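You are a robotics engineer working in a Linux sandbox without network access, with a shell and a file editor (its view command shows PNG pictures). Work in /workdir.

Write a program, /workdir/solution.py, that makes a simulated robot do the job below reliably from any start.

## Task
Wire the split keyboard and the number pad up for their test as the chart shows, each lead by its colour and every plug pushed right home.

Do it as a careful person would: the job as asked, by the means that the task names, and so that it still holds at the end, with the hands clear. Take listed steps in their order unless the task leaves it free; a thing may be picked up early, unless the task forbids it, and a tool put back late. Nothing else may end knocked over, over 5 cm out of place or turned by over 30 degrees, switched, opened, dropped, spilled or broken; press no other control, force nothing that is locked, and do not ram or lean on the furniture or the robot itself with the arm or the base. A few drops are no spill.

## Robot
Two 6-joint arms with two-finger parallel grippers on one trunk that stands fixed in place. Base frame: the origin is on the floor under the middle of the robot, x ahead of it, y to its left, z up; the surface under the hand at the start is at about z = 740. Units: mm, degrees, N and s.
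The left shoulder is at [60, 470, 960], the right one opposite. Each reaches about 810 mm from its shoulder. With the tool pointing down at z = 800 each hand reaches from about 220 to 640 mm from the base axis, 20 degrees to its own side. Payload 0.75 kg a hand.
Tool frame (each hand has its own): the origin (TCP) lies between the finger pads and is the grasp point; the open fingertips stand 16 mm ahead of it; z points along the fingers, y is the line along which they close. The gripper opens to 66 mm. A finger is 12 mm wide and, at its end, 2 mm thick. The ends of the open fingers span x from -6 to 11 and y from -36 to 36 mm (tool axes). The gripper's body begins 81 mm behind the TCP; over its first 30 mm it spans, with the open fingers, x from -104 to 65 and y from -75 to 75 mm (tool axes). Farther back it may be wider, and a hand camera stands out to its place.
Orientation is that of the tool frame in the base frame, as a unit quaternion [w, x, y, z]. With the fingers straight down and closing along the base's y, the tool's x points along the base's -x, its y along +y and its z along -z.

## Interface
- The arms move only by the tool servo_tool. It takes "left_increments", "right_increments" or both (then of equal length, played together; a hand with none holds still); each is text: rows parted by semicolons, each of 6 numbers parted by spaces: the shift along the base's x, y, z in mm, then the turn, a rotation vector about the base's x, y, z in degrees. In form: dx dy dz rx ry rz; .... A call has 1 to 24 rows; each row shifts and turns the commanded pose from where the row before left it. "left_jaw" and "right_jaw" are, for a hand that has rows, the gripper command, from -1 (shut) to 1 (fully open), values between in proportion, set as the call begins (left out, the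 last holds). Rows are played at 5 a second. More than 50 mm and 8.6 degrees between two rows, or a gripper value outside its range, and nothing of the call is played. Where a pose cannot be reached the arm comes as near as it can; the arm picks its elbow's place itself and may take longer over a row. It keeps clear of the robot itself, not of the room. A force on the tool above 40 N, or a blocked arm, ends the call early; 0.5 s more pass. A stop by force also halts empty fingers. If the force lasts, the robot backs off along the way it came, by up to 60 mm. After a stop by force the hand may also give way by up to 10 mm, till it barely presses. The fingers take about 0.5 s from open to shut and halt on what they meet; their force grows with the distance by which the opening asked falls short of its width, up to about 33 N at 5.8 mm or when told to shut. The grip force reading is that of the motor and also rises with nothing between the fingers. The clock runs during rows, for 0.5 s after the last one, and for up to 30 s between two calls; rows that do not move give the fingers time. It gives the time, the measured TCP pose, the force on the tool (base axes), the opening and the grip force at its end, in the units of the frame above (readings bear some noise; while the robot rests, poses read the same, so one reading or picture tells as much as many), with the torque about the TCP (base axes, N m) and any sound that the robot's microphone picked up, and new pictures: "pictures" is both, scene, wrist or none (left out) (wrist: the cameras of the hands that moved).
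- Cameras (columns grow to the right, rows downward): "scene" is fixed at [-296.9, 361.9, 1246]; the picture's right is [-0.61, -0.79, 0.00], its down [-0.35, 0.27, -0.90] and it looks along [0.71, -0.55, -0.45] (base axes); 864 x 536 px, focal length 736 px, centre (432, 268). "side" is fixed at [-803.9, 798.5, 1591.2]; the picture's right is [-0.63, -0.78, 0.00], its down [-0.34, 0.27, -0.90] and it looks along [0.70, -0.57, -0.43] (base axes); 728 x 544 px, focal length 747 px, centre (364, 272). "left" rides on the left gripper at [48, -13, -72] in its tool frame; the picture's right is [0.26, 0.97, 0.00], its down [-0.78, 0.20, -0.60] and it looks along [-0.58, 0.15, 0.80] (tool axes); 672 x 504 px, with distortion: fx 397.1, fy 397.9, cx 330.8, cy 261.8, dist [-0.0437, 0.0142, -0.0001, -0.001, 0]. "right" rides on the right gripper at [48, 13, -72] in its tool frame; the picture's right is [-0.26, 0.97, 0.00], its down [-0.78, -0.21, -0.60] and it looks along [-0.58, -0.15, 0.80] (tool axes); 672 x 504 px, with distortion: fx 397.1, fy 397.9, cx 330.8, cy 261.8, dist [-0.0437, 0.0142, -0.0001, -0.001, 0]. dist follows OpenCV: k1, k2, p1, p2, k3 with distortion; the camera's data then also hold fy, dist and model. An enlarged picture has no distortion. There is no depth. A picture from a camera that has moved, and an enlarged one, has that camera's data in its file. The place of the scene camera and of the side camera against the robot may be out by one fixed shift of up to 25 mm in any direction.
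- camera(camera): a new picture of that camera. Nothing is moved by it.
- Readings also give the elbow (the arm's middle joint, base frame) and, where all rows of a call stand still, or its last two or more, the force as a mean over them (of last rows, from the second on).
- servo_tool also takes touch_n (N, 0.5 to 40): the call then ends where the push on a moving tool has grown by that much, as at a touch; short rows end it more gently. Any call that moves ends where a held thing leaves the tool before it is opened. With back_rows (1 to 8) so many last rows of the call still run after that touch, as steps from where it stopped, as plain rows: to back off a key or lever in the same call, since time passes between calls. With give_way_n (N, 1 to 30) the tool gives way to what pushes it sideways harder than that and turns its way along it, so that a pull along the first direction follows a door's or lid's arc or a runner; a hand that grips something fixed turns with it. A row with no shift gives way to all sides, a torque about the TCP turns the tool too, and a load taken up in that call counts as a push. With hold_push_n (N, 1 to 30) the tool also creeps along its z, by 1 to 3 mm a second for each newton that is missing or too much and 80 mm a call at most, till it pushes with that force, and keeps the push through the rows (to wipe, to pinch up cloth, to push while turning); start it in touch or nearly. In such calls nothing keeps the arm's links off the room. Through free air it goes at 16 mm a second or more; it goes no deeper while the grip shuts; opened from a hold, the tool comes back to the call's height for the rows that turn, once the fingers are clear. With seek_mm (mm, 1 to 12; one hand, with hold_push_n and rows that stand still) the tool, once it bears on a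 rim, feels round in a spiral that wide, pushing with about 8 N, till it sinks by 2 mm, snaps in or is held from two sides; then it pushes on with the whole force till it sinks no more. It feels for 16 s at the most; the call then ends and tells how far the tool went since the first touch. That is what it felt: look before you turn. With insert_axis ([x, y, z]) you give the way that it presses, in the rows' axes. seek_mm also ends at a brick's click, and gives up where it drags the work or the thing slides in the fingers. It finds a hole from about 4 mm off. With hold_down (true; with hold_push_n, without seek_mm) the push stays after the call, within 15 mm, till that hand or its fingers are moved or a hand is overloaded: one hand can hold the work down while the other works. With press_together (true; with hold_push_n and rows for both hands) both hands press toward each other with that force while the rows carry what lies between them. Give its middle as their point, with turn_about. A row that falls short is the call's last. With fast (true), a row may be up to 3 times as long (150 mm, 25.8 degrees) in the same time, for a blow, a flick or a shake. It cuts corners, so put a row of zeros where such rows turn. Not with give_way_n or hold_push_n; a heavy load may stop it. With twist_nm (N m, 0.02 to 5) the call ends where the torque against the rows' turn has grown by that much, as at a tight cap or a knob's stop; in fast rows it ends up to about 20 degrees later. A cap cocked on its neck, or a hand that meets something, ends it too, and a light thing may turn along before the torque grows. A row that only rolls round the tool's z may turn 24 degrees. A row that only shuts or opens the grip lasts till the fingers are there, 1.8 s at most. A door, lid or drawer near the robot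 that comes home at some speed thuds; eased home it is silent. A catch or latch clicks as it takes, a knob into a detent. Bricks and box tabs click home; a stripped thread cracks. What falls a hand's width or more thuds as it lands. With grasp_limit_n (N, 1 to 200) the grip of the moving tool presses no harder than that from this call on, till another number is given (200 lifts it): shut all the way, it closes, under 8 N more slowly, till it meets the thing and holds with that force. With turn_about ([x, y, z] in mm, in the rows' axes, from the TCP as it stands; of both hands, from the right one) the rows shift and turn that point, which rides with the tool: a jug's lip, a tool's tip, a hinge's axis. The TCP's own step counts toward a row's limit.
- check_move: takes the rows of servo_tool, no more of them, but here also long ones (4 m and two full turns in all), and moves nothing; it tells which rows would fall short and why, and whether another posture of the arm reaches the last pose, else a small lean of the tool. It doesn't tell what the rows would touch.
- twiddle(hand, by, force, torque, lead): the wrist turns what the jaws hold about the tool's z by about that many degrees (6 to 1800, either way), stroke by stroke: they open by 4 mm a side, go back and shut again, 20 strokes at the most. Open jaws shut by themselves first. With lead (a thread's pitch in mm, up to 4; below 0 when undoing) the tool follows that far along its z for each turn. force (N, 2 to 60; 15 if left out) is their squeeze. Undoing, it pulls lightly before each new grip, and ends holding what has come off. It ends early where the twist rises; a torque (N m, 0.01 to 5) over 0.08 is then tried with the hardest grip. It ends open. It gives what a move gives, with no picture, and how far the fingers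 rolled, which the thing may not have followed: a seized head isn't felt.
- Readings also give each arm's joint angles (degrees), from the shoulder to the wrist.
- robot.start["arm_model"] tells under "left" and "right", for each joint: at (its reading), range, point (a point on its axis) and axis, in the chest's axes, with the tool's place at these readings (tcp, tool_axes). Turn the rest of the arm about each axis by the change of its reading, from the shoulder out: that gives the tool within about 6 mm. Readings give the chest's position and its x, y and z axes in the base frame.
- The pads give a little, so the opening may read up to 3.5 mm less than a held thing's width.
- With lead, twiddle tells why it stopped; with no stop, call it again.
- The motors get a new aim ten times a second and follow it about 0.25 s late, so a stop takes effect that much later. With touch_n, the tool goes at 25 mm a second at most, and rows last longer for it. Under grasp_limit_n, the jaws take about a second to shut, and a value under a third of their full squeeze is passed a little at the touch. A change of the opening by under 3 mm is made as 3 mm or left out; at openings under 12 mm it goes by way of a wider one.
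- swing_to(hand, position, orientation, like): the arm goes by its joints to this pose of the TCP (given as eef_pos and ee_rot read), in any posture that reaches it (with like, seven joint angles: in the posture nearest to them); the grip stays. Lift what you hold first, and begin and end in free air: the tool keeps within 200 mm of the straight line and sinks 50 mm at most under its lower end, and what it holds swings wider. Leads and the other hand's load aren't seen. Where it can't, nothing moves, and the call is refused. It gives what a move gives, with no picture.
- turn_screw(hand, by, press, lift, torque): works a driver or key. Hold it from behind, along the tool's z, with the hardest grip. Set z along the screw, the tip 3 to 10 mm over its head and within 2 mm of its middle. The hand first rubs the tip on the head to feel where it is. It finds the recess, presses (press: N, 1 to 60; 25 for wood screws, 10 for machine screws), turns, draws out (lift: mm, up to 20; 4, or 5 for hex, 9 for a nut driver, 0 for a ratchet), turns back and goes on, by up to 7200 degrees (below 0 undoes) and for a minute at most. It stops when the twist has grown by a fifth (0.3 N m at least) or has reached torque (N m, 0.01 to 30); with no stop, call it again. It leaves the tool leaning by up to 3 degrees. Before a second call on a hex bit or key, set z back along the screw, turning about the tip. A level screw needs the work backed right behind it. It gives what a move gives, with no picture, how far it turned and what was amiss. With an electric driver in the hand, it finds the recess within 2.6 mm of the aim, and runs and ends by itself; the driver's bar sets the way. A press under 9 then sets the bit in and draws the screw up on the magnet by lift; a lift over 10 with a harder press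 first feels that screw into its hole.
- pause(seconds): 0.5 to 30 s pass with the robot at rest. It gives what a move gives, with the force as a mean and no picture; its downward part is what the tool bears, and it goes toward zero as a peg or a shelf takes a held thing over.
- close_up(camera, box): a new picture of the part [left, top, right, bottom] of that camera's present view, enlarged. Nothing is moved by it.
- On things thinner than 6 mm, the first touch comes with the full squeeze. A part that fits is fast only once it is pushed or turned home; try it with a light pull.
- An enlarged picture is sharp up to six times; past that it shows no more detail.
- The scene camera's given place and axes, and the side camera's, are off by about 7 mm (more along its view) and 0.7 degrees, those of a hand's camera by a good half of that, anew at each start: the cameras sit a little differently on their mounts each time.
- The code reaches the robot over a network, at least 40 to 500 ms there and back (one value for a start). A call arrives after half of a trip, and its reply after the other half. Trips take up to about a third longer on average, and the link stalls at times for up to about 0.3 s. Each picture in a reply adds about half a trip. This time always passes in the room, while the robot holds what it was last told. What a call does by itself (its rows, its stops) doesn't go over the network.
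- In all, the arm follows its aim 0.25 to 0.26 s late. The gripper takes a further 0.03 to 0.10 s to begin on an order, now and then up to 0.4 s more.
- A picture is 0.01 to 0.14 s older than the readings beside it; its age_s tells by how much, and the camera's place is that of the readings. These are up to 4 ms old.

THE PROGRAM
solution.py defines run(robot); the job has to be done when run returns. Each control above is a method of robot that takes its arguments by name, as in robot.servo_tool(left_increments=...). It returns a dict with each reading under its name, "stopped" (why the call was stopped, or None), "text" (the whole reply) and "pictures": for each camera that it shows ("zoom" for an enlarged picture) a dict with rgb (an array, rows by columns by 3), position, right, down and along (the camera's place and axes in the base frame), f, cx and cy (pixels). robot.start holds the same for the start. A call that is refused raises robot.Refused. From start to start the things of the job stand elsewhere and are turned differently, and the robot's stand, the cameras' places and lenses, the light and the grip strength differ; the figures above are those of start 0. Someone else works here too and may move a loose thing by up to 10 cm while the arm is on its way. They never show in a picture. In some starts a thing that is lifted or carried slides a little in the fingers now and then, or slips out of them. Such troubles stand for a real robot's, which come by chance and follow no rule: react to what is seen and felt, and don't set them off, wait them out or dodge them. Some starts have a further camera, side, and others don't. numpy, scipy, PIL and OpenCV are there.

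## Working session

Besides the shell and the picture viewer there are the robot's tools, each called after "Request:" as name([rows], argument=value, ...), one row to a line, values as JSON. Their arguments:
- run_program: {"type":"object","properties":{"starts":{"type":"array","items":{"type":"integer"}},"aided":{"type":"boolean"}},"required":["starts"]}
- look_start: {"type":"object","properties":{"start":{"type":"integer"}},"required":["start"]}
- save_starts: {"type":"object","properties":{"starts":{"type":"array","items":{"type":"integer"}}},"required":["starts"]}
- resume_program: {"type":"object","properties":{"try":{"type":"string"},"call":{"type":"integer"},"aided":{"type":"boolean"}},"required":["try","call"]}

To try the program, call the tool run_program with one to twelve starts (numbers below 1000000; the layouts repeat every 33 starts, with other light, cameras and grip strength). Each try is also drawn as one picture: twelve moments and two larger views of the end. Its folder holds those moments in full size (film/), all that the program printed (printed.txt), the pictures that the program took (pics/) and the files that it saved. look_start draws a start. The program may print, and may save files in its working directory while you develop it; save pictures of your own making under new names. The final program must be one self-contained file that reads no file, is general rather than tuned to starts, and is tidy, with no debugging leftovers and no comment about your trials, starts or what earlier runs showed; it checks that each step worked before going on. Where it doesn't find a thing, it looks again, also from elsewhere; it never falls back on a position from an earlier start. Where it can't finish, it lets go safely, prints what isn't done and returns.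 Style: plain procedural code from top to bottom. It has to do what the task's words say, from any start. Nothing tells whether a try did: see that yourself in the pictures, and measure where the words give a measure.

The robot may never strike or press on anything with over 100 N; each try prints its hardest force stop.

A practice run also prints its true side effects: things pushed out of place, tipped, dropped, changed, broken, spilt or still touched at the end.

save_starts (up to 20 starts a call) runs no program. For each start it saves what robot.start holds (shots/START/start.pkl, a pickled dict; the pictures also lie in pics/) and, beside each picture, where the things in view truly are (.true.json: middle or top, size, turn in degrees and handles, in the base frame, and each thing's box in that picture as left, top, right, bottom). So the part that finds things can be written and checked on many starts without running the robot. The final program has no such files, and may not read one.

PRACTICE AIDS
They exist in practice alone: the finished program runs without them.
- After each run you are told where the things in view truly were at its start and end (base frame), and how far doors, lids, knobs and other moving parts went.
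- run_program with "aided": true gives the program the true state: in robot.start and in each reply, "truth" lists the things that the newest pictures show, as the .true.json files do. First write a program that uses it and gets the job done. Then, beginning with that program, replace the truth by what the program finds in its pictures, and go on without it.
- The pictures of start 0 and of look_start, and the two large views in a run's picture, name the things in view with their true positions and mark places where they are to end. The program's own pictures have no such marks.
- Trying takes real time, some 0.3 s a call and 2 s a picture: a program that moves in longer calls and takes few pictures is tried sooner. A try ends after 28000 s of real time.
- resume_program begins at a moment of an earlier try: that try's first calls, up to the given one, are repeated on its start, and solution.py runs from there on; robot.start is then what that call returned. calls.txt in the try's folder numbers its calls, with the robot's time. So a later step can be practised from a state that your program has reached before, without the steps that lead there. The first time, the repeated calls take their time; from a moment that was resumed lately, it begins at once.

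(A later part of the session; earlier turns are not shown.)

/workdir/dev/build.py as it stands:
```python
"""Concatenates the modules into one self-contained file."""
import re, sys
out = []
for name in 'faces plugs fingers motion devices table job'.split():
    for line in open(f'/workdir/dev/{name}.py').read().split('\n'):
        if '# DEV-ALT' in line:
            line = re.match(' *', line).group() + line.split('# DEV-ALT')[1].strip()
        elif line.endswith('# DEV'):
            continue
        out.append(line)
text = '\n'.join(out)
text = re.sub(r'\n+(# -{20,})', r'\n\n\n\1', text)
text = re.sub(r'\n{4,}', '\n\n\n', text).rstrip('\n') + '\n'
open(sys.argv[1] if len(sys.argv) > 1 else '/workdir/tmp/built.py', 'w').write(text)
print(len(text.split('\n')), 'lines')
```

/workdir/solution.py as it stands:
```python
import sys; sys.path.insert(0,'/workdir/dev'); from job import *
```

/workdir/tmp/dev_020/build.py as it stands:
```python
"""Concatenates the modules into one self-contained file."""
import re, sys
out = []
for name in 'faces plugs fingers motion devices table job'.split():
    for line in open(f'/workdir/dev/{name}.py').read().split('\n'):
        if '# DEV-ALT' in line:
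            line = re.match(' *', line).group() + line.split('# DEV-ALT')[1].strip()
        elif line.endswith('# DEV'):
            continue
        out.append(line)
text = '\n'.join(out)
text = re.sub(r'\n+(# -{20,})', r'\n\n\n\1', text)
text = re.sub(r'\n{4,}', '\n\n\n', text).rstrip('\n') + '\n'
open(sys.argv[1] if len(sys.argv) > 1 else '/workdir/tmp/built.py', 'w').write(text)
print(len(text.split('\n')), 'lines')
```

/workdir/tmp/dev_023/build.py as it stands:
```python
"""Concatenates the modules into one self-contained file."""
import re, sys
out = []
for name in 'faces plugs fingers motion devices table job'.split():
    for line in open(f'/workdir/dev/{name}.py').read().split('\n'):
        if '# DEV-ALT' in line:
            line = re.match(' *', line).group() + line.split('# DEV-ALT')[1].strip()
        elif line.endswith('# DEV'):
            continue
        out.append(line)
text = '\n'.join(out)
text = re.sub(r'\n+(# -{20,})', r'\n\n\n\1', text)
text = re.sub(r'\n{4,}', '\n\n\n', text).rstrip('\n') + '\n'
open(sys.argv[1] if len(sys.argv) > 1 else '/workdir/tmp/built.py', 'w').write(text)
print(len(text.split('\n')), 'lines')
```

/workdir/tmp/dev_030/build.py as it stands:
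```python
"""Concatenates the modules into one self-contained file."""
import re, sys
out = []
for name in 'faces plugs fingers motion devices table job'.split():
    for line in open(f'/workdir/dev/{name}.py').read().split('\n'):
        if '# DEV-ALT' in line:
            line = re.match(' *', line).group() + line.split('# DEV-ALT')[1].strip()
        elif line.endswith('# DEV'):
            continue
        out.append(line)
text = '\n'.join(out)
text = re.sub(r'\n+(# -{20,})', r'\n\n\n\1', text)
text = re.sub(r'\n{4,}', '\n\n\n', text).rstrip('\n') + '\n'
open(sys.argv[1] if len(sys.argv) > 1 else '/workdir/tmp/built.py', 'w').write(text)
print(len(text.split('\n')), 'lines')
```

```bash
cd /workdir; sed -n 960,1390p tmp/built.py
```

```text
def is_low(job, y):
    """Whether the keyboards on their tray stand at this place along the row, or else the taller boxes."""
    return y > job['places']['tester'][1] + 115


def filled_at(job):
    """Where along the row plugs are in."""
    return np.array([mouth_of(socket)[1, 3] for socket in job['sockets'] if socket['filled']])


def mate_of(job, socket):
    return next(other for other in job['sockets'] if other['colour'] == socket['colour'] and other is not socket)


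def spots_near(job, view, socket, point, radius):
    """Where plugs of a socket's colour seem to lie within a radius of a point: (score, pose), the best first."""
    low, high = np.clip(point[:2] + np.outer((-1, 1), (1, 1)) * (radius + 60), *(bench(job) + [(-50, 0), (70, 50)]))
    spots = spot_plugs(view, socket['kind'], socket['colour'], np.int32(low), np.int32(high))
    return [(score, pose) for score, pose in spots if norm(middle_of(pose)[:2] - point[:2]) < radius]


def best_fit(view, colour, kinds, guesses):
    """The plug that the view bears out best, of these kinds and near one of these poses, or None."""
    fits = []
    for kind, guess in itertools.product(sorted(kinds), guesses):
        for rank, (stance, roll, roll_doubt, height_doubt) in enumerate(FLAT_TRIALS if 'usb' in kind else ROUND_TRIALS):
            start = guess @ frame(turn([np.radians(roll - roll_of(guess)), 0, 0]))
            pose, quality = fit_plug(view, kind + stance, colour, start, np.r_[10, 10, height_doubt, np.radians([roll_doubt, 3, 10])])
            if colour == 'black':  # its rim shines, so it looks smaller and farther than it is; a shadow has no bright pin
                sight, lines = view['pose'][:3, 3] - middle_of(pose), np.linspace([(2, 0, 0), (-4, 0, 0)], [(8, 0, 0), (-20, 0, 0)], 9)
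                pose = moved(pose, 0.026 * (not rank) * sight)
                pin, body = sample(view['grey'], pixels(view, place(pose, lines))).mean(0)
                if sight @ pose[:3, 0] > -0.6 * norm(sight):
                    quality *= np.interp((pin + 10) / (body + 10), (1.1, 1.5), (0.5, 1))
            height = middle_of(pose)[2] - BODIES[kind + stance][1] / 2 - TABLE
            quality -= 0.08 * bool(rank) + np.interp(height, (-20, -5, 9, 30), (0.6, 0, 0, 0.4))
            if abs(roll_of(pose)) < 47:
                fits.append((quality, {'colour': colour, 'kind': kind + stance, 'pose': pose}))
    quality, plug = max(fits, key=lambda fit: fit[0], default=(0, None))
    return plug if quality > 0.48 else None


def poses_near(pose, unsure):
    """A plug's pose both ways round and, if it is unsure, also shifted and turned a little."""
    steps = [(0, 0, 0)] + list(itertools.product((-9, 0, 9), (-3.5, 3.5), (-8, 8))) * int(unsure)
    return [pose @ frame(turn([0, 0, np.radians(yaw + about)]), MIDDLE + (along, across, 0)) @ frame(origin=-MIDDLE)
            for along, across, yaw in steps for about in (0, 180)]


def over(job, point, side):
    """Takes a hand, if it can the one of this side, to where its camera looks down on a point of the table. Gives its arm, or None."""
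    x, y = np.clip(point[:2], bench(job)[0] + (0, 100), (row_line(job, point[1]) - 45, np.inf))
    poses = [backed(hand_pose((max(x, 225), y, 885), yaw, tilt), back, 0)
             for tilt, back in ((-15, 5), (0, 15), (15, 45), (30, 90)) for yaw in (0, 45, -45)]
    if not can_reach(job['arms'][side], poses[3]):
        side = 'left' if y > 0 else 'right'
    for pose in poses:
        if can_reach(job['arms'][side], pose):
            fly(take_arm(job, side), pose, OPEN)
            return job['arms'][side]
    return None


def look_down_on(job, socket, point, radius):
    """Looks from above for a socket's plug near a point. Gives the plug, with the clutter around it, or None."""
    arm, mate = over(job, point, socket['side']), mate_of(job, socket)
    if arm is None:
        return None
    view, kinds = look(arm), {socket['kind'], socket['kind'] if mate['filled'] else mate['kind']}
    spots = spots_near(job, view, socket, point, radius)
    for score, guess in spots[:3]:
        middle = middle_of(guess)
        if mate['filled'] and norm(middle[:2] - mouth_of(mate)[:2, 3]) < 75 and abs((heading(guess) + 90) % 180 - 90) < 20:
            continue
        if len(kinds) == 1 and not mate['filled'] and mate['plug'] and norm(middle - middle_of(mate['plug']['pose'])) < 45:
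            continue
        if norm(middle[:2] - point[:2]) > 55:
            socket['hints'].append((1 + score, middle, 50))
            continue
        near = look(arm, middle, 2.5)
        plug = best_fit(near, socket['colour'], kinds, poses_near(guess, score < 0.6))
        if plug and len(kinds) > 1:  # give the lead's other plug the same start
            plug = best_fit(near, socket['colour'], kinds, [guess, plug['pose']])
        if plug and plug['kind'].startswith(socket['kind']):
            return {**plug, 'clutter': clutter_around(plug, [near, view]), 'cover': cover_on(near, plug['kind'], plug['pose'])}
    return None


def overview(job, sockets, tilt, y):
    """Looks at a part of the table from high up, and notes for these sockets where their plugs may lie."""
    centre = job['places']['tester'] + (-200, y, 0)
    arm = take_arm(job, 'left' if centre[1] > 0 else 'right')
    fly(arm, hand_pose((max(centre[0], 230), centre[1], 1000), 0, tilt), OPEN)
    view = look(arm)
    for socket in sockets:
        outward = np.sign(mouth_of(socket)[1, 3] - mouth_of(mate_of(job, socket))[1, 3])
        for score, pose in spots_near(job, view, socket, centre + (80, 0, 0), 260)[:4]:
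            beyond = outward * (pose[1, 3] - mouth_of(socket)[1, 3])
            socket['hints'].append((score + np.clip(beyond + 90, -200, 0) / 400, middle_of(pose), 55))


def find_plug(job, socket):
    """Looks for a socket's free plug: where it was last seen, and then all over the table. Gives the plug, or None."""
    last, socket['plug'] = socket['plug'], None
    expected = (last['pose'] if last else mouth_of(socket))[1, 3] - job['places']['tester'][1]
    stands = sorted(STANDS, key=lambda stand: abs(stand[1] - expected) + 8 * abs(stand[0] + 10))
    hints, tried = socket['hints'], []
    if last:
        hints.append((2, middle_of(last['pose']), 130))
    while not socket['plug'] and len(tried) < 12 and (hints or stands):
        hints.sort(key=lambda hint: hint[0])
        if stands and (not hints or hints[-1][0] < 0.3 + 0.02 * len(stands)):
            overview(job, [socket], *stands.pop(0))
            continue
        _, point, radius = hints.pop()
        if all(norm(point - other) > 25 for other in tried):
            tried.append(point)
            socket['plug'] = look_down_on(job, socket, point, radius)
    hints.clear()
    return socket['plug']


# ---------------------------------------------------------------- taking plugs up and laying them down
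# A grip: how far behind its shoulder a plug is held, the hand's tilt, its lean to the side, whether it is turned
# about, and the room between the plug and each open finger.

HOLD = 17.0  # how far behind its shoulder a plug is best held


def clutter_points(plug):
    return place(level_frame(plug['pose']), np.c_[plug['clutter'], np.zeros(len(plug['clutter']))])


def make_grip(plug, behind, tilt, lean=0, turned=0):
    """A grip whose open fingers keep inside the clutter around the plug; 'squeeze' tells how tight that is."""
    width = BODIES[plug['kind']][0] if behind < BODY + 5 else CORD + 1
    along, across = plug['clutter'].T
    gaps = [sign * across[(abs(along + behind) < 7) & (sign * across > width / 2 + 3 * (behind > BODY))] - width / 2 for sign in (1, -1)]
    gaps = np.array([np.sort(np.r_[each, np.full(9, 99)])[8] for each in gaps])
    left, right = np.clip(gaps - 2, 3, 6.5 if abs(lean) < 20 else 4)
    return {'behind': behind, 'tilt': tilt, 'lean': lean, 'turned': turned, 'width': width,
            'opening': width + left + right, 'aside': (left - right) / 2,
            'squeeze': np.clip(9 - gaps, 0, 6).sum() + 16 * is_covered(plug['cover'], behind)}


def backed(hand, back, up):
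    """The hand drawn back and up, square to the line along which its fingers close."""
    ahead = np.cross(hand[:3, 1], (0, 0, 1))
    return moved(hand, (up * np.cross(ahead, hand[:3, 1]) - back * ahead) / norm(ahead))


def grasp_pose(kind, pose, grip):
    """The hand's pose for a grip on a plug that lies at this pose, with the open fingertips just down on the table."""
    askew = np.degrees(np.arcsin(pose[2, :2])) * (1, 'usb' in kind)  # its cord may hold it tipped or rolled
    pitch, roll = np.clip(askew, (-18, -24), (18, 24)) * (abs(askew) > 6) * (grip['behind'] < BODY) * np.cos(np.radians(grip['turned']))
    hand = hand_pose((0, 0, 0), heading(pose) + grip['turned'], grip['tilt'] + pitch, grip['lean'] + roll)
    hand = moved(hand, place(level_frame(pose), (-grip['behind'], grip['aside'], 0)) - place(hand, PINCH))
    lowest = place(hand, np.vstack(both_fingers(FINGER[:4], grip['opening'])))[:, 2].min()
    return backed(hand, 0, middle_of(pose)[2] - BODIES[kind][1] / 2 - abs(askew[1]) / 12 - lowest)


def meets_microphone(job, hand):
    capsule = place(inverse(hand), job['places']['microphone'] + CAPSULE)
    return (abs(capsule - (-20, 0, -160)) < (95, 85, 95)).all(1).any()


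def can_take(job, side, kind, pose, grip):
    """Whether a hand can come down on a plug with this grip, clear of the table, the devices and the plugs that are in."""
    hand = grasp_pose(kind, pose, grip)
    x, y, z = place(hand, np.vstack(both_fingers(FINGER, grip['opening']) + [GRIPPER, CAMERA])).T
    room = row_line(job, y) - x - 5
    room -= 42 * ((abs(y[:, None] - filled_at(job)) < 24).any(1) & (z > TABLE + 15))
    return (room[z < TABLE + np.where(is_low(job, y), 62, 88)].min() > 0 and place(hand, GRIPPER)[:, 2].min() > TABLE + 15
            and not meets_microphone(job, hand)
            and all(can_reach(job['arms'][side], backed(hand, *way)) for way in ((0, 0), (15, 32), (0, 70))))


def look_close(job, arm, socket, hand):
    """Looks at a socket's plug from a pose of the hand just over it and fits it anew. Tells whether it still lies there."""
    plug = socket['plug']
    fly(arm, hand, 45)
    view = look(arm, middle_of(plug['pose']), 1.6)
    guesses = [moved(plug['pose'], middle_of(pose) - middle_of(plug['pose']))
               for _, pose in spots_near(job, view, socket, middle_of(plug['pose']), 35)[:2]]
    for farther in (0, -0.06, 0.06):
        seen = best_fit(view, plug['colour'], {socket['kind']},
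                        [moved(pose, farther * (middle_of(pose) - view['pose'][:3, 3])) for pose in guesses + [plug['pose']]])
        if seen:
            plug.update(seen)
            return True
    return False


def let_go(arm, width):
    """Eases the push off, opens the fingers just enough and takes them away upward."""
    hand = arm['pose']
    go(arm, hand, free=False)
    play(arm, [arm['aim']] * 2, width + 12)
    go(arm, backed(hand, 2, 20), backed(hand, 20, 75), stride=20)


def holds(arm, plug):
    return -4.5 < arm['width'] - plug['grip']['width'] < (0.5 if plug['grip']['behind'] < BODY else 1.5)


def note_drawn(job, socket, y):
    """Notes that a socket's plug was drawn this far to the left, and where that has taken the lead's other plug."""
    socket['draw'], other = None, mate_of(job, socket)['plug']
    if other:
        other['pose'][1, 3] = max(other['pose'][1, 3], y - LEADS[socket['colour']])


def draw_along(job, arm, socket):
    """Draws a lead to the left by its held plug, so that its other plug passes under the leads that are in."""
    hand = arm['pose']
    x = np.clip(hand[0, 3], 270, row_line(job, hand[1, 3]) - 85)
    poses = [frame(hand[:3, :3], (x, y, hand[2, 3])) for y in np.arange(socket['draw'] - 7, hand[1, 3], -15)]
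    go(arm, next((pose for pose in poses if can_reach(arm, pose)), hand), stride=20)
    note_drawn(job, socket, arm['pose'][1, 3])


def pick_up(job, side, socket, grip):
    """Takes a socket's plug off the table and lifts it. Tells whether it is in the fingers."""
    arm, plug = take_arm(job, side), socket['plug']
    plug['grip'], kind, roll = grip, plug['kind'], roll_of(plug['pose'])
    hand = grasp_pose(kind, plug['pose'], grip)
    if not look_close(job, arm, socket, backed(hand, 15 - max(0, grip['behind'] - 25) * np.cos(np.radians(grip['turned'])), 32)):
        return False
    if plug['kind'] != kind or (abs(roll_of(plug['pose']) - roll) > 12 and not can_take(job, side, kind, plug['pose'], grip)):
        return False
    hand = grasp_pose(kind, plug['pose'], grip)
    if not settle(arm, backed(hand, 0, 17), 1.5, 2, opening=grip['opening']):
        return False
    go(arm, backed(hand, 0, -3.5), stride=3.5, free=False)
    go(arm, moved(arm['pose'], (0, 0, 0.4)), free=False)
    play(arm, [arm['aim']] * 4, 0)
    plug['held'] = inverse(arm['pose']) @ plug['pose']
    if not holds(arm, plug):
        let_go(arm, grip['opening'] - 10)
        return False
    along, across = plug['clutter'].T
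    beside = (along > 5 - grip['behind']) & (along < PINS[kind][0]) & (abs(across) < BODIES[kind][0] / 2 + 4)
    if min(np.sum(beside & (across > 0)), np.sum(beside & (across < 0))) > 12 or is_covered(plug['cover']):  # it lies under a lead
        back = np.r_[-along[beside], plug['cover']].max() + PINS[kind][0]
        hand = moved(hand, plug['pose'][:3, 0] * (-back, -back, 0) + (0, 0, 2))
        go(arm, hand, stride=10, free=False)
    go(arm, backed(hand, 0, CARRY - hand[2, 3] if grip['behind'] < BODY else 35), stride=20)
    return holds(arm, plug)


def put_down(arm, plug, pose, lean=0):
    """Lays the held plug on the table, placed and turned as the pose is."""
    hand = grasp_pose(plug['kind'], pose, {**plug['grip'], 'lean': lean, 'aside': 0, 'opening': plug['grip']['width']})
    go(arm, moved(hand, (0, 0, arm['pose'][2, 3] - hand[2, 3])), moved(hand, (0, 0, 16)), stride=25)
    for height in range(8, -17, -4):
        stopped = go(arm, moved(hand, (0, 0, height)), stride=3, free=False)['stopped']
        if stopped or arm['pose'][2, 3] > hand[2, 3] + height + 2.5 or arm['force'][2] > 12:
            break
    go(arm, moved(arm['pose'], (0, 0, 1.5 + abs(lean) / 10)), free=False)
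    let_go(arm, plug['grip']['width'])
    plug['pose'] = pose


def laid(x, y, z, yaw):
    return frame(turn([0, 0, np.radians(yaw)]), (x, y, z)) @ frame(origin=-MIDDLE)


def free_places(job, socket):
    """Places on the table where the hand that serves a socket could take its plug, the best first."""
    plug, mate, (low, high) = socket['plug'], mate_of(job, socket), bench(job)
    clutter, filled = clutter_points(plug)[::4], filled_at(job)
    grip = make_grip({**plug, 'clutter': np.zeros((0, 2)), 'cover': np.zeros(0)}, HOLD, socket['tilt'])
    old, goal, ranked = middle_of(plug['pose']), mouth_of(socket)[:3, 3] - (120, 0, 0), []
    penned = np.sum(filled < old[1]) % 2 and old[0] > high[0] - 170  # inside the loop of a lead, which it must not drag along
    limits = (90, 45, 20) if plug['kind'] == socket['kind'] else (0,)  # to its heading; straight ahead, the hand has most room to lean
    for x, y, most in itertools.product(np.arange(280, high[0] - 50, 15), np.arange(low[1] + 120, high[1] - 50, 20), limits):
        new = laid(x, y, old[2], np.clip(heading(plug['pose']), -most, most))
        way, around = middle_of(new) - old, place(inverse(new), clutter)
        crowd = np.sum((abs(around[:, 0] + 12) < 32) & (abs(around[:, 1]) < 24))
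        crossings = np.sum((filled - y) * (filled - goal[1]) < 0) * (x > high[0] - 170)
        taut = mate['filled'] and norm(place(new, (-60, 0, 0)) - mouth_of(mate)[:3, 3] + (60, 0, 0)) > LEADS[plug['colour']] - 100
        buckled = way @ plug['pose'][:3, 0] < -80 and new[:3, 0] @ plug['pose'][:3, 0] > 0.6
        cost = norm(way) + 0.6 * norm(middle_of(new) - goal) + 20 * np.sqrt(crowd) + (90 - most) / 2 + 150 * (crossings + taut + buckled)
        cost += 3 * penned * max(0, high[0] - 115 - x)
        if norm(way) > 25:
            ranked.append((cost + (15 + 15 * socket['moves']) * job['chance'].random(), new))
    socket['moves'] += 1
    ranked.sort(key=lambda entry: entry[0])
    for swings, count in (((-25, 25, 0), 90), ((0,), 600)):  # its cord may swing a plug round when it is let go
        for _, new in ranked[:count]:
            away = np.sign(new[1, 3] - job['arms'][socket['side']]['pivots'][0, 1])
            if all(can_take(job, socket['side'], plug['kind'], moved(new, shift) @ frame(turn([0, 0, np.radians(swing)])), grip)
                   for swing in swings for shift in ((-15, 0, 0), (15, 30 * away, 0))):
                yield new


def far_places(job, socket):
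    """Places for a socket's plug so far to the left that its lead is drawn through, the best first."""
    old, high = middle_of(socket['plug']['pose']), bench(job)[1]
    others = [middle_of(other['plug']['pose']) for other in job['sockets'] if other['plug'] and other is not socket and not other['filled']]
    spots = [np.array((x, min(socket['draw'], high[1] - 50), old[2])) for x in np.arange(280, high[0] - 70, 15)]
    spots.sort(key=lambda spot: abs(spot[0] - old[0]) - 3 * min([80] + [norm(spot - other) for other in others]))
    return [laid(*spot, yaw) for yaw in (90, 60) for spot in spots]


def move_plug(job, socket, places, missed):
    """Lays a socket's plug on the first of these places that a hand can take it to. Tells whether any hand got at it.

    A flat plug that stands on edge is rolled over on the way: the hand takes its cord leaning one way and lays it down leaning the other.
    """
    plug, ways = socket['plug'], []
    sense = socket['sense'] * (plug['kind'] != socket['kind'])
    leans = (0, 15, -15, 30, -30) if sense else (0, 8, -8, 15, -15)
    for behind, tilt, lean, turned in itertools.product((HOLD, 9, 24, 39, 47), (20, 5, 30, -10), leans, (0, 180)):
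        grip, roll = make_grip(plug, behind, tilt, lean, turned), -sense if turned else sense
        cost = grip['squeeze'] + abs(lean) / 3 + abs(tilt - 20 * (not sense)) / 20 + turned / 60 + abs(behind - HOLD) / 10
        cost += sum(8 * (abs(behind - other) < 10) for other in missed) + len(missed) * job['chance'].random()
        cost += 0.6 * roll * lean * (behind > BODY)
        ways += [(cost + (side != socket['side']), side, grip, 43 * roll) for side in PARK]
    ways = (way[1:] for way in sorted(ways, key=lambda way: way[0]) if can_take(job, way[1], plug['kind'], plug['pose'], way[2]))
    ways = list(itertools.islice(ways, 16))
    for new in itertools.islice(places, 60 if ways else 0):
        for side, grip, lean in ways:
            if can_take(job, side, plug['kind'], new, {**grip, 'lean': lean}):
                if pick_up(job, side, socket, grip):
                    put_down(job['arms'][side], plug, new, lean)
                    socket['sense'] *= -1 if sense else 1  # if its cord stands it up again, the other way is the right one
                    missed.clear()
                else:
                    missed.append(grip['behind'])
                return True
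    return False


def sweep_spot(job, plug, swept):
    """How far behind a plug to sweep its cord: the nearest place not yet tried where the fingers can get at it."""
    def cost(behind):
        x, y, _ = place(plug['pose'], (-behind, 0, 0))
        return behind + 200 * max(x > row_line(job, y) - 3, np.any(abs(y - filled_at(job)) < 32)) + 70 * swept.count(behind)

    swept.append(min((34, 48, 62, 90, 120, 150, 180), key=cost))
    return swept[-1]


def sweep(job, socket, behind):
    """Sweeps a plug that no hand can take toward the middle of the table, with the shut fingertips set down beside its cord.

    Tells whether a hand could reach there.
    """
    plug, spot = socket['plug'], place(socket['plug']['pose'], (-behind, 0, 0))
    room, low = row_line(job, spot[1]) - spot[0], is_low(job, spot[1])
    way, tilts, length = (-1, (40, 32, 25), 70 - room) if room < spot[0] - 230 else (1, (-15, -25, -32), 280 - spot[0])
    others = clutter_points(plug) - middle_of(plug['pose'])
    free = np.sort(np.r_[way * others[(abs(others[:, 1]) < 22) & (way * others[:, 0] > 12), 0], np.full(9, 200)])[8] - 20
    length = max(np.clip(free, length - 24, length), 25)
    stances = [(0, tilt, 0) for tilt in tilts]
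    if room < 20 and not low:  # turned sideways, the fingertips are a wedge that gets between the cord and a box
        stances = [(90 * sign, tilt, -30 * sign) for tilt in (0, 12, -12) for sign in (1, -1)] + stances

    def hand_at(stance):
        hand, (x, y, z) = hand_pose((0, 0, 0), *stance), place(plug['pose'], (-behind, 0, -BODIES[plug['kind']][1] / 2))
        tips = place(hand, np.vstack(both_fingers(FINGER[:4], 0)))
        corner = tips[tips[:, 2].argmin()]
        x = min(x - way * (2 + behind / 7) - corner[0], row_line(job, y) + (13 if low else 2) - tips[:, 0].max())
        return moved(hand, (x, y - tips[:, 1].mean(), z - corner[2]))

    options = [(side, stance) for stance in stances for side in (('left', 'right') if spot[1] > 0 else ('right', 'left'))]
    options = [(side, stance) for reach in (length + 7, 0) for side, stance in options
               if all(can_reach(job['arms'][side], moved(hand_at(stance), (shift * way, 0, 0))) for shift in (-8, reach))]
    if not options:
        return False
    side, stance = min(options, key=lambda option: meets_microphone(job, hand_at(option[1])))
    arm = take_arm(job, side)
    look_close(job, arm, socket, moved(hand_at(stance), middle_of(plug['pose']) - spot + (min(0, 45 * way), 0, 45)))
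    hand = hand_at(stance)
    slant = max(0, stance[1] - 19) * low  # along their edges, the fingers can slide in under a keyboard that overhangs
    above = moved(hand, (-17 * np.tan(np.radians(slant)), 0, 17))
    go(arm, moved(above, (40 * way, arm['pose'][1, 3] - above[1, 3], 35)), moved(above, (40 * way, 0, 35)), opening=0)
    settle(arm, moved(above, (16 * way, 0, 3)), 1.5, 2)
    go(arm, above, stride=3.5, free=False)
    short = (arm['pose'][0, 3] - above[0, 3], 0, 0)
    if way * short[0] > 1.5:  # the fingers touch a device, and would stick to it on their way down
        hand, above = moved(hand, short), moved(above, short)
        go(arm, above, free=False)
    for pose in route(above, moved(hand, (0, 0, -1)), 4.6):
        if go(arm, pose, stride=3, free=False)['stopped'] or arm['force'][2] > 18:
            break
    high, far = arm['pose'][2, 3] - hand[2, 3], way * (length + 0.4 * max(0, behind - 50))
    hand[2, 3] += high + np.interp(high, (2, 6), (0.5, -1.5))  # a cord that they have landed on is dragged along
    go(arm, moved(hand, (far + 4 * way, 0, 0)), stride=10, free=False)
    go(arm, moved(hand, (far, 0, 15)), moved(hand, (far, 0, 90)))
    plug['pose'] = moved(plug['pose'], (way * length * 34 / behind, 0, 0))
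    return True


def shift_plug(job, socket, places, missed, swept):
    """Moves a socket's plug to one of these places, or else sweeps it to where it can be taken. Tells whether it was moved."""
    if len(missed) < 4 and move_plug(job, socket, places, missed):
        return not missed
    for _ in range(7):
        if sweep(job, socket, sweep_spot(job, socket['plug'], swept)):
            break
    missed.clear()
    return False


def draw_lead(job, socket):
    """Draws a lead through by laying this socket's plug down far to the left; carried straight back, it would twist the lead."""
    missed, swept = [], []
    for _ in range(6):
        if not find_plug(job, socket):
            break
        if shift_plug(job, socket, far_places(job, socket), missed, swept):
            note_drawn(job, socket, socket['plug']['pose'][1, 3])
            break
    socket['draw'] = None


# ---------------------------------------------------------------- plugging in

FEEL = 4.5  # the push with which a pin feels for a mouth


def see_held(arm, plug):
    """Fits the plug in the fingers anew. Gives the enlarged view, or None if the plug isn't there."""
    if not holds(arm, plug):
        return None
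    view, held = look(arm, place(arm['pose'], PINCH - (8, 0, 0)), 1.9), plug['held']
    square = frame(turn([0, np.arctan2(held[2, 0], -held[0, 0]), 0]) @ DOWN, held[:3, 3] * (1, 0, 1))
    doubt = np.r_[3, 0.6, 2, np.radians([2, 5, 1.5])]
```

```bash
cd /workdir; sed -n 1390,1680p tmp/built.py
```

```text
    doubt = np.r_[3, 0.6, 2, np.radians([2, 5, 1.5])]
    fits = {slid: fit_plug(view, plug['kind'], plug['colour'], view['hand'] @ square @ frame(origin=(slid, 0, 0)), doubt) for slid in (0, -6, 6)}
    pose, quality = fits[max(fits, key=lambda slid: fits[slid][1] - abs(slid) / 75)]
    plug.update(held=inverse(view['hand']) @ pose, cover=cover_on(view, plug['kind'], pose))
    return view if quality > 0.28 else None


def pin_tip(plug):
    return plug['held'] @ frame(origin=(PINS[plug['kind']][0], 0, 0))


def hand_for(plug, socket, tip):
    """The hand's pose that holds the plug in line with a socket, its tip at this point from the mouth."""
    return mouth_of(socket) @ frame(turn([np.radians(socket['lean']), 0, 0]), tip) @ inverse(pin_tip(plug))


def tip_at(arm, plug, socket):
    """Where the tip of the held plug is, from the mouth of a socket."""
    return gap(mouth_of(socket), arm['pose'] @ pin_tip(plug))[:3]


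def stand_for(arm):
    """Where a plug's tip is held, from a socket, so that the mouth shows between the fingers."""
    return np.array([-18, 0.57 * arm['mount'][1, 3], 0])


def see_both(arm, plug, socket, doubt):
    """Holds the plug before its socket and fits both anew, the face within a doubt of its depth. Tells whether both were seen."""
    for aside in (0, 4, -4):
        go(arm, hand_for(plug, socket, stand_for(arm) + (0, aside, 0)), stride=10)
        view = see_held(arm, plug)
        if view is None or is_covered(plug['cover']):
            return False
        parts = [place(view['hand'] @ plug['held'], part) for part in plug_parts(plug['kind'])]
        views = [hiding(each, parts, 0.3) for each in (view, look(arm))]
        face, found, shown = fit_face(views, socket['face'], socket['patches'], (6, 3, 1.5, 1), 0.7,
                                      np.r_[doubt, 4, 4, np.radians([0.3] * 3)])
        if len(found) > 2 or shows_mouth(socket, found):
            socket['face'] = face
            return True
    return False


def touch_face(arm, plug, socket):
    """Touches the face with the pin, beside the mouth, and corrects its depth along the camera's line of sight."""
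    sight = mouth_of(socket)[:3, 3] - (arm['pose'] @ arm['mount'])[:3, 3]
    beside = np.array([0, np.sign(stand_for(arm)[1]) * (8 + MOUTHS[plug['kind']][1] / 2), 0])
    go(arm, hand_for(plug, socket, beside + (2, 0, 0)), stride=6, free=False)
    go(arm, hand_for(plug, socket, beside + (tip_at(arm, plug, socket)[0] + 0.6, 0, 0)), push=(FEEL, 0, 0), stride=4, free=False)
    tip = tip_at(arm, plug, socket)
    socket['face'] = moved(socket['face'], sight / sight[0] * tip[0])


def enter(arm, plug, socket):
    """Feels the pin into the mouth with a light push, from one place after another. Tells whether it went in."""
    for spot in np.array([(0, 0, 0.4), (0, 0, 1.4), (0, 0, -0.6), (0, 1.1, 0.7), (0, -1.1, 0.1)]):
        settle(arm, hand_for(plug, socket, spot - (2.5, 0, 0)), (1.3, 0.6, 0.6), 3, pin_tip(plug)[:3, 3], stride=6)
        go(arm, hand_for(plug, socket, spot + (0.7, 0, 0)), stride=3, free=False)
        drift = np.zeros(3)
        for step in range(6):
            tip = tip_at(arm, plug, socket)
            if tip[0] > (1.4 if step < 3 else 0.5) or arm['snapped']:
                return True
            if step < 5:
                drift += 0.3 * np.clip(tip - spot, -2, 2) * (0, 1, 1)
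                go(arm, hand_for(plug, socket, spot - drift + (0.6, 0, 0)), push=(FEEL * (tip[0] > -1.2 or step > 0), 0, 0), free=False)
    return False


def push_home(arm, plug, socket):
    """Pushes the plug in along its axis, harder and harder, rocks it if it sticks, and pushes once more when it has snapped."""
    length, force, tip = PINS[plug['kind']][0], 5, tip_at(arm, plug, socket)
    axis = (tip - np.clip(tip, -1.2, 1.2)) * (0, 1, 1)
    rocks = [(0, 0, 0), (0, 0, 2), (0, 0, -2), (0, 2, 0), (0, -2, 0)]
    for _ in range(25):
        home, ahead = arm['snapped'], np.clip(length - 1 - tip[0], 1, 6 if force < 10 else 1)
        stopped = go(arm, hand_for(plug, socket, axis + rocks[0] + (tip[0] + ahead, 0, 0)), push=(force, 0, 0), stride=5, free=False)['stopped']
        before, tip = tip, tip_at(arm, plug, socket)
        if not arm['snapped'] and (tip[0] < before[0] + 2.5 or tip[0] > length - 2):
            if force < 26 and len(rocks) == 5 and not stopped:
                force += 7
            else:
                force = max(5, force - 4 * bool(stopped))
                rocks.pop(0)
        if home or not rocks or not holds(arm, plug) or (force > 19 and tip[0] < 1.8):
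            break


def insert(arm, plug, socket):
    """Brings the held plug to its socket and pushes it in. Tells whether it is in, home or not."""
    arm['snapped'] = False
    if see_held(arm, plug) is None or is_covered(plug['cover']):
        return False
    start, hand = arm['pose'], moved(hand_for(plug, socket, stand_for(arm)), (-12, 0, 12))
    go(arm, moved(start, (min(0, hand[0, 3] - 28 - start[0, 3]), 0, 0)), moved(hand, (-28, 0, CARRY - hand[2, 3])), hand, stride=25)
    if norm(arm['pose'][:3, 3] - hand[:3, 3]) > 22 or not see_both(arm, plug, socket, 3):
        return False
    for _ in range(3):
        touch_face(arm, plug, socket)
        if not see_both(arm, plug, socket, 0.1):
            return False
        if enter(arm, plug, socket):
            push_home(arm, plug, socket)
        tip = tip_at(arm, plug, socket)
        if arm['snapped'] or tip[0] > PINS[plug['kind']][0] / 2 + 1:
            return True
        inside = arm['pose']
        go(arm, hand_for(plug, socket, tip * (0, 1, 1) - (4, 0, 0)), stride=6, free=False)
        if not see_both(arm, plug, socket, 3):
            if tip[0] > 2:  # the pin sticks, and the keyboard has come along
                go(arm, inside, stride=6, push=(8, 0, 0), free=False)
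            return tip[0] > 2
    return False


def push_again(arm, socket):
    """Takes hold of a plug that stands out of its socket and pushes it home. Tells whether it got hold of it."""
    kind, hand = socket['kind'], hand_pose((0, 0, 0), 0, socket['tilt'])
    plug = {'kind': kind, 'colour': socket['colour'], 'grip': {'behind': HOLD, 'width': BODIES[kind][0]},
            'held': inverse(moved(hand, (-HOLD, 0, -1) - place(hand, PINCH)))}
    hand = hand_for(plug, socket, (PINS[kind][0] - socket['out'], 0, 0))
    settle(arm, backed(hand, 0, 20), 1.5, 2, opening=BODIES[kind][0] + 13)
    settle(arm, hand, 1, 2, stride=6)
    play(arm, [arm['aim']] * 4, 0)
    arm['snapped'], held = False, see_held(arm, plug) is not None
    if held:
        push_home(arm, plug, socket)
    let_go(arm, BODIES[kind][0])
    return held


# ---------------------------------------------------------------- the job

CHART = [('black', 'tester', 'POWER'), ('black', 'supply', 'OUT'),  # the two ends of each lead, the left one first
         ('white', 'tester', 'MIC'), ('white', 'microphone', 'OUT'),
         ('yellow', 'number pad', 'USB'), ('yellow', 'tester', 'PAD'),
         ('blue', 'left half', 'USB'), ('blue', 'tester', 'KEYS'),
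         ('red', 'right half', 'LINK'), ('red', 'left half', 'LINK')]


def working_order(job, sockets):
    """The sockets in the order to serve them in.

    A lead that is in lies over those that are not, and a plug that was carried across it would wind its lead round it.
    So the leads go in from right to left, and a right plug that lies beyond one of them is first drawn through under it.
    """
    def push(socket):
        outward = np.sign(mouth_of(socket)[1, 3] - mouth_of(mate_of(job, socket))[1, 3])
        return outward * (socket['plug']['pose'][1, 3] - mouth_of(socket)[1, 3]) if socket['plug'] else np.inf

    order = []
    for left, right in zip(sockets[::2], sockets[1::2]):
        pointing = [end['plug']['pose'][1, 0] if end['plug'] else 0 for end in (left, right)]
        if left['kind'] == right['kind'] and pointing[0] < pointing[1]:
            left['plug'], right['plug'] = right['plug'], left['plug']
        y = mouth_of(right)[1, 3]
        last = max((mouth_of(socket)[1, 3] for socket in order if mouth_of(socket)[1, 3] < y), default=-np.inf)
        if push(right) > y - last - 2 * PINS[right['kind']][0]:
            left['draw'] = min(y + 15, last + 75) + LEADS[left['colour']]
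        order += sorted((left, right), key=push) if left['draw'] is None else [right, left] if 'usb' in left['kind'] else [left, right]
    return order


def check_socket(job, socket):
    """Looks at a socket and notes whether a plug is in it, how far that stands out and whether it is home. Tells whether it was seen.

    A plug is home if it was pushed home and has not come out since by more than the socket's 'limit'.
    """
    seen = face_again(take_arm(job, socket['side']), socket)
    if seen is None and survey(job, socket):
        seen = face_again(job['arms'][socket['side']], socket)
    if seen is None:
        return False
    view, empty = seen
    out = None if empty else gap_at(socket, view)
    if out is None:
        socket['filled'] = socket['home'] = socket['home'] and not empty
    else:
        socket.update(filled=True, out=out, home=socket['home'] and out < socket['limit'], limit=min(socket['limit'], out + 0.9))
    return True


def heard_pop(job):
    """Whether a plug was heard to come out of its socket in this round."""
    return any(arm['popped'] for arm in job['arms'].values())


def fetch(job, socket):
    """Finds a socket's plug, frees it if need be, and takes it up with the hand that serves the socket. Gives the plug, or None."""
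    missed, swept = [], []
    if mate_of(job, socket)['draw'] is not None:
        draw_lead(job, mate_of(job, socket))
    for _ in range(14):
        plug = None if heard_pop(job) else find_plug(job, socket)
        if plug is None:
            return None
        grip = min((make_grip(plug, behind, socket['tilt']) for behind in (HOLD, 13, 21)), key=lambda grip: round(grip['squeeze'] / 3))
        if plug['kind'] == socket['kind'] and not missed and grip['squeeze'] < 14 and can_take(job, socket['side'], plug['kind'], plug['pose'], grip):
            if pick_up(job, socket['side'], socket, grip):
                if socket['draw'] is not None:
                    draw_along(job, job['arms'][socket['side']], socket)
                return plug
            missed.append(grip['behind'])
            if plug['kind'] == socket['kind']:
                continue
        shift_plug(job, socket, free_places(job, socket), missed, swept)
    return None


def plug_in(job, socket):
    """Sees to it that a socket has its plug home. Tells whether anything had to be done."""
    for attempt in range(5):
        if not check_socket(job, socket) or socket['home'] or attempt == 4:
            return attempt > 0
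        socket['limit'] = 0.6
        if socket['filled']:
            socket['home'] = push_again(job['arms'][socket['side']], socket)
            continue
        arm, plug = job['arms'][socket['side']], fetch(job, socket)
        if plug is None:
            return True
        socket['filled'], socket['home'] = insert(arm, plug, socket), arm['snapped']
        if socket['filled'] or not holds(arm, plug):
            let_go(arm, plug['grip']['width'])
        else:
            go(arm, backed(arm['pose'], 15, 0), backed(arm['pose'], 40, CARRY - arm['pose'][2, 3]), stride=15)
            put_down(arm, plug, next(free_places(job, socket), plug['pose']))
            if 'screws' in FACES[socket['device']]:
                push_to_rail(job, socket['device'])


def make_job(robot):
    job = {'arms': {side: make_arm(robot, side) for side in PARK}, 'chance': np.random.default_rng(0), 'sockets': []}
    for colour, device, label in CHART:
        kind, across = FACES[device]['sockets'][label]
        job['sockets'].append({'colour': colour, 'device': device, 'label': label, 'kind': kind, 'across': across, 'filled': False,
                               'home': False, 'limit': 0, 'plug': None, 'hints': [], 'draw': None, 'moves': 0, 'sense': 1})
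    return job


def prepare(job):
    """Finds the devices, their sockets and the plugs. Gives the sockets that can be served, in the order to serve them in."""
    for arm in job['arms'].values():
        calibrate(arm)
    if not find_row(job):
        return []
    for device in FACES:
        if 'screws' in FACES[device]:
            push_to_rail(job, device)
        for socket in sorted(job['sockets'], key=lambda socket: socket['across']):
            if socket['device'] == device:
                survey(job, socket)
    sockets = [socket for socket in job['sockets'] if 'face' in socket and 'face' in mate_of(job, socket)]
    for stand in STANDS[4::-1]:
        overview(job, sockets, *stand)
    for socket in sorted(sockets, key=lambda socket: -max(socket['hints'], key=lambda hint: hint[0], default=(0, (0, 0)))[1][1]):
        find_plug(job, socket)
    return working_order(job, sockets)


def wire_up(job, order):
    """Goes through the sockets, and again as long as any of them needed work: a plug may have been pulled out meanwhile."""
    for _ in range(7):
        busy = job['arms']['left']['popped'] = job['arms']['right']['popped'] = False
        for socket in order:
            busy |= plug_in(job, socket)
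            if heard_pop(job):
                break
        if not busy:
            return


def run(robot):
    job = make_job(robot)
    try:
        wire_up(job, prepare(job))
    except robot.Refused as refusal:
        print('Stopped, as the robot refused a call:', refusal)
        for arm in job['arms'].values():
            if arm['pose'][2, 3] < CARRY + 10:
                let_go(arm, 16)
    for side, arm in job['arms'].items():
        fly(arm, hand_pose(PARK[side]), OPEN)
    for socket in job['sockets']:
        if not socket['home']:
            print('Not done: the %(colour)s lead is not in the %(label)s socket of the %(device)s.' % socket)
```

```bash
cd /workdir; cat dev/hooks.py; grep -n "DEV" dev/{faces,plugs,fingers,motion,devices,table,job}.py | cut -c1-220; cat dev/summ.sh dev/log.sh
```

```text
"""Development hooks: logging, picture keeping, checkpoints."""
import sys, os, time, pickle, cv2, numpy as np
np.set_printoptions(precision=2, suppress=True, linewidth=200)
D = {'calls': 0, 'views': 0, 'out': None, 't0': time.time(), 'truth': {}, 'moves': []}
def say(*a):
    if D['out'] is None: D['out'] = open('out.txt', 'w', buffering=1)
    print(*[('%.2f' % x if isinstance(x, (float, np.floating)) else x) for x in a], file=D['out'])
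def six(T, ref=None):
    from scipy.spatial.transform import Rotation
    if ref is not None: T = np.linalg.inv(ref) @ T
    return np.r_[T[:3, 3], np.degrees(Rotation.from_matrix(T[:3, :3]).as_rotvec())]
def trace_move(arm, reply, options, rows):
    extra = [l for l in reply['text'].split('\n') if not l.startswith(('time', 'left_', 'right_', 'chest', 'left joints', 'right joints'))]
    extra = [l[:330] for l in extra if not l.startswith('stops so far')]; opt = {k: v for k, v in options.items() if 'increments' not in k and 'jaw' not in k}
    say('    #%d %s' % (D['calls'], arm['side'][0]), rows, 'at', arm['pose'][:3, 3], 'aim', arm['aim'][:3, 3] - arm['pose'][:3, 3], 'F', np.round(arm['force']), 'w', arm['width'], opt or '', *extra, 't%.0f/%.0f' % (reply['time'], time.time() - D['t0']))
    D['moves'].append((D['calls'], arm['side'], arm['pose'], arm['aim'], arm['joints'], arm['force']))
def trace_view(arm, view):
    os.makedirs('v', exist_ok=True)
    n = view['n'] = D['calls']
    cv2.imwrite('v/%04d.png' % n, view['rgb'][:, :, ::-1].astype(np.uint8), [cv2.IMWRITE_PNG_COMPRESSION, 1])
    meta = {k: v for k, v in view.items() if k not in ('rgb', 'soft', 'grey', 'clear')}
    meta.update(side=arm['side'], width=arm['width'], joints=arm['joints'], truth=D.get('last truth'))
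    pickle.dump(meta, open('v/%04d.pkl' % n, 'wb'))
def jot(view, tag, **data):
    with open('marks.pkl', 'ab') as f: pickle.dump((view.get('n'), tag, data), f)
class Spy:
    def __init__(s, robot): s.robot = robot; s.start = robot.start; s.Refused = robot.Refused
    def __getattr__(s, name):
        if name.startswith('__'): raise AttributeError(name)
        f = getattr(s.robot, name)
        def call(**k):
            D['calls'] += 1
            r = f(**k)
            if r.get('truth'): D['last truth'] = r['truth']
            return r
        return call
    def __reduce__(s): return (int, (0,))
def checkpoint(name, state):
    pickle.dump((state, D['calls']), open('cp_%04d_%s.pkl' % (D['calls'], name.replace(' ', '_')), 'wb'))
    say('CHECKPOINT', D['calls'], name)
def restore(robot):
    """If this is a resumed try, the checkpoint whose readings match."""
    import glob
    if robot.start['time'] < 1: return None
    want = open('/workdir/tmp/resume.txt').read().split()
    start = os.getcwd().split('_start')[-1]
    path = [p for p in want if '_start%s/' % start in p][0]
    state, D['calls'] = pickle.load(open(path, 'rb'))
    for arm in state['arms'].values(): arm['robot'] = robot
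    for arm in state['arms'].values(): arm.setdefault('popped', False); arm.setdefault('least bend', np.radians(8) + max(0, arm['offsets'][4]))
    say('RESUMED', path)
    return state
def true(name):
    t = [x for x in (D.get('last truth') or []) if all(w in x['name'] for w in name.split())]
    return 'T' + ' '.join('%s/%s/%s' % (np.round(x.get('centre', x.get('top')), 1).tolist(), x.get('yaw'), x.get('tilt', '')) for x in t[:2]) if t else ''
def forced_roll(socket):
    path = '/workdir/tmp/roll%s.txt' % os.getcwd().split('_start')[-1]
    if not os.path.exists(path) or socket['kind'] != 'wide usb': return False
    D['rolls'] = D.get('rolls', 0) + 1
    return D['rolls'] <= int(open(path).read() or 0)
def wanted(order):
    only = open('/workdir/tmp/only.txt').read().split()
    return [s for s in order if not only or any(w in s['device'] or w == s['colour'] for w in only)]

def trace_go(arm, before, joints, change, push, free, reply):
    import motion
    aim = motion.joints_for(arm, arm['aim'], arm['joints'])[0]
    with open('moves.pkl', 'ab') as f:
        pickle.dump(dict(n=D['calls'], side=arm['side'], before=before, want=joints, change=change, got=arm['joints'], aim=aim, push=push, free=free,
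                         stopped=reply['stopped'], sag=arm['drift'], offsets=arm['offsets'], slack=arm['slack'], pose=arm['pose'], force=arm['force'], width=arm['width'],
                         torque=reply[arm['side'] + '_ft_torque']), f)
dev/faces.py:12:import sys; sys.path.insert(0, '/workdir/dev'); from hooks import *  # DEV
dev/faces.py:254:    D['misses'] = [(m['name'], m['centre'], miss, s) for (m, _, s), miss in zip(found, misses(step))]  # DEV
dev/plugs.py:1:from faces import *  # DEV
dev/fingers.py:1:from plugs import *  # DEV
dev/motion.py:1:from fingers import *  # DEV
dev/motion.py:141:        trace_move(arm, reply, options, len(rows))  # DEV
dev/motion.py:189:    trace_go(arm, before, joints, change, push, free, reply)  # DEV
dev/motion.py:218:    trace_view(arm, view)  # DEV
dev/motion.py:248:    say('offsets', arm['side'], np.degrees(arm['offsets']))  # DEV
dev/motion.py:249:    trace_view(arm, view)  # DEV
dev/devices.py:1:from motion import *  # DEV
dev/devices.py:40:            say('mount', arm['side'], six(mount, arm['stated mount']), quality)  # DEV
dev/devices.py:71:        say('tester', six(face), quality)  # DEV
dev/devices.py:89:            say('survey', device, six(face), quality)  # DEV
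dev/devices.py:90:            jot(view, 'face', pose=face, centres=[m['centre'] for m in marks])  # DEV
dev/devices.py:115:        say('rail', force, arm['pose'][:3, 3] - hand[:3, 3])  # DEV
dev/devices.py:119:    say('pushed', device, slid, arm['pose'][:3, 3] - hand[:3, 3])  # DEV
dev/devices.py:145:    say('socket', device, socket['label'], side, tilt, lean, six(socket['face']), len(socket['patches']), ' '.join('%s%.1f' % (m[0][0], norm(m[2])) for m in D['misses']), true(device))  # DEV
dev/devices.py:146:    for v in views: jot(v, 'face', pose=face, centres=[m['centre'] for m in marks])  # DEV
dev/devices.py:156:    say('again', socket['device'], socket['label'], six(face, socket['face']), len(found), shown, true(socket['device']))  # DEV
dev/devices.py:157:    for v in views: jot(v, 'face', pose=face, centres=[m['centre'] for m, _ in found])  # DEV
dev/devices.py:171:    jot(view, 'plug', kind=socket['kind'], colour=socket['colour'], pose=pose, quality=quality)  # DEV
dev/devices.py:172:    say('gap', socket['kind'], six(pose, mouth), quality, [(round(float(q), 2), six(p, mouth)[:3].round(1)) for p, q in fits[:3]])  # DEV
dev/table.py:1:from devices import *  # DEV
dev/table.py:64:    if plug: jot(view, 'plug', quality=quality, **plug)  # DEV
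dev/table.py:65:    if plug: say('   fit', colour, plug['kind'], middle_of(plug['pose']), heading(plug['pose']), 'roll', roll_of(plug['pose']), quality, sorted([round(float(f[0]), 2) for f in fits])[::-1][1:5])  # DEV
dev/table.py:97:    say('down on', socket['colour'], point, radius, [(round(float(s), 2), np.int32(middle_of(p)[:2] - point[:2])) for s, p in spots])  # DEV
dev/table.py:127:            jot(view, 'points', points=[middle_of(pose)])  # DEV
dev/table.py:128:    say('overview', tilt, y, [[(round(float(h[0]), 2), *np.int32(h[1][:2])) for h in s['hints']] for s in sockets][:1])  # DEV
dev/table.py:248:    say('DRAW', hand[:3, 3], arm['pose'][:3, 3], socket['draw'])  # DEV
dev/table.py:255:    say('PICK', side, {k: round(float(v), 1) for k, v in grip.items()})  # DEV
dev/table.py:266:    say('down', six(arm['pose'], hand))  # DEV
dev/table.py:270:    say('gripped', arm['width'], holds(arm, plug), six(plug['held'], frame(DOWN)) * [-1, 1, -1, 1, 1, 1])  # DEV
dev/table.py:279:        say('BACK OUT')  # DEV
dev/table.py:293:    say('put', height, arm['pose'][:3, 3] - hand[:3, 3])  # DEV
dev/table.py:360:                say('MOVE to', six(new), lean)  # DEV
dev/table.py:409:    say('SWEEP', side, stance, way, 'behind', behind, 'room', room, 'length', length)  # DEV
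dev/table.py:425:    say('set down', arm['pose'][:3, 3] - hand_at(stance)[:3, 3])  # DEV
dev/job.py:1:from table import *  # DEV
dev/job.py:17:    jot(view, 'plug', kind=plug['kind'], colour=plug['colour'], pose=pose, quality=quality, hidden=True)  # DEV
dev/job.py:19:    say('held', six(plug['held'], frame(DOWN)) * [-1, 1, -1, 1, 1, 1], quality)  # DEV
dev/job.py:53:        for v in views: jot(v, 'face', pose=face, centres=[m['centre'] for m, _ in found])  # DEV
dev/job.py:54:        say('face', six(face, socket['face']), shown, len(found), ''.join(m['name'][0] for m, _ in found), max([norm(m[2]) for m in D['misses']]), true(socket['device']))  # DEV
dev/job.py:68:    say('touch', tip, tip - beside, arm['force'])  # DEV
dev/job.py:76:        say('ready', spot, tip_at(arm, plug, socket))  # DEV
dev/job.py:81:            say('feel', step, tip, arm['force'])  # DEV
dev/job.py:99:        say('push', force, rocks[0], tip, arm['snapped'], arm['force'], 'STOPPED' if stopped else '')  # DEV
dev/job.py:117:    say('carried', arm['pose'][:3, 3] - hand[:3, 3])  # DEV
dev/job.py:127:        say('TRY', plug['kind'], socket['device'], arm['side'], socket['tilt'], 'home', arm['snapped'], tip)  # DEV
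dev/job.py:128:        if not arm['snapped']: look(arm, place(arm['pose'], PINCH - (8, 0, 0)), 1.9); say('true', true(socket['device']), true(plug['colour'] + ' ' + plug['kind'] + ' plug'))  # DEV
dev/job.py:152:    say('PUSH AGAIN', socket['out'], held, arm['snapped'])  # DEV
dev/job.py:186:    say('ORDER', [(s['colour'], s['device'], s['draw'] and round(s['draw'])) for s in order])  # DEV
dev/job.py:202:    say('OUT', out, socket['limit'])  # DEV
dev/job.py:224:        say('PLUG', plug['colour'], plug['kind'], middle_of(plug['pose']), heading(plug['pose']), 'roll', roll_of(plug['pose']), socket['device'], 'room', row_line(job, plug['pose'][1, 3]) - middle_of(plug
dev/job.py:294:            if job.get('at') not in (None, (socket['colour'], socket['device'])): continue  # DEV
dev/job.py:295:            job['at'] = (socket['colour'], socket['device']); checkpoint(socket['colour'] + ' ' + socket['device'], job); job['at'] = None  # DEV
dev/job.py:297:            say('RESULT', socket['colour'], socket['device'], socket['home'])  # DEV
dev/job.py:298:            if D['calls'] > 1500: return  # DEV
dev/job.py:306:    robot = Spy(robot)  # DEV
dev/job.py:307:    job = restore(robot) or make_job(robot)  # DEV-ALT job = make_job(robot)
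dev/job.py:309:        job['order'] = prepare(job) if 'order' not in job else job['order']  # DEV
dev/job.py:310:        wire_up(job, wanted(job['order']))  # DEV-ALT wire_up(job, prepare(job))
#!/bin/bash
for d in /workdir/runs/$1_*; do f=$d/out.txt
echo "$(basename $d): picks $(grep -c '^PICK' $f) moves $(grep -c '^MOVE' $f) sweeps $(grep -c '^SWEEP' $f) tries $(grep -c '^TRY' $f) failed $(grep -c '^TRY.*False' $f) again $(grep -c '^PUSH AGAIN' $f) badgrip $(grep -c '^gripped.*False' $f) putback $(( $(grep -c '^put' $f) - $(grep -c '^MOVE' $f) )) stops $(grep -c 'passed its limit' $f) downs $(grep -c '^down on' $f) overviews $(grep -c '^overview' $f) maxOUT $(grep '^OUT' $f | awk '$2!="None"{if(m==""||$2>m)m=$2}END{print m}') minheld $(grep '^held' $f | awk '{if(m==""||$NF<m)m=$NF}END{print m}') $(grep -c 'slid\|slipp\|left the\|dropped' $f)"
done
#!/bin/bash
# log.sh RUN_START [pattern]: the main lines of a try
f=/workdir/runs/${1/_/_start}/out.txt
grep -v '^    #' $f | grep -E "${2:-^(ORDER|PLUG|PICK|MOVE|SWEEP|DRAW|TRY|PUSH|OUT|gripped|BACK|RESULT|CHECKP)}" | sed -E 's/np\.(float64|int32)//g; s/array//g; s/, dtype=int32//g; s/  +/ /g; s/(\.[0-9])[0-9]+ /\1 /g' | tr -d "'" | sed -E 's/behind: |tilt: |lean: |turned: |width: |opening: |aside: |squeeze: //g' | cut -c1-${3:-150}
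```

```bash
cd /workdir; cp solution.py tmp/solution_dev.py; python dev/build.py /workdir/solution.py; python -c "import ast;ast.parse(open('solution.py').read())"; rm -f tmp/resume.txt; du -sh runs | tail -1
```

```text
1676 lines
19G	runs
```

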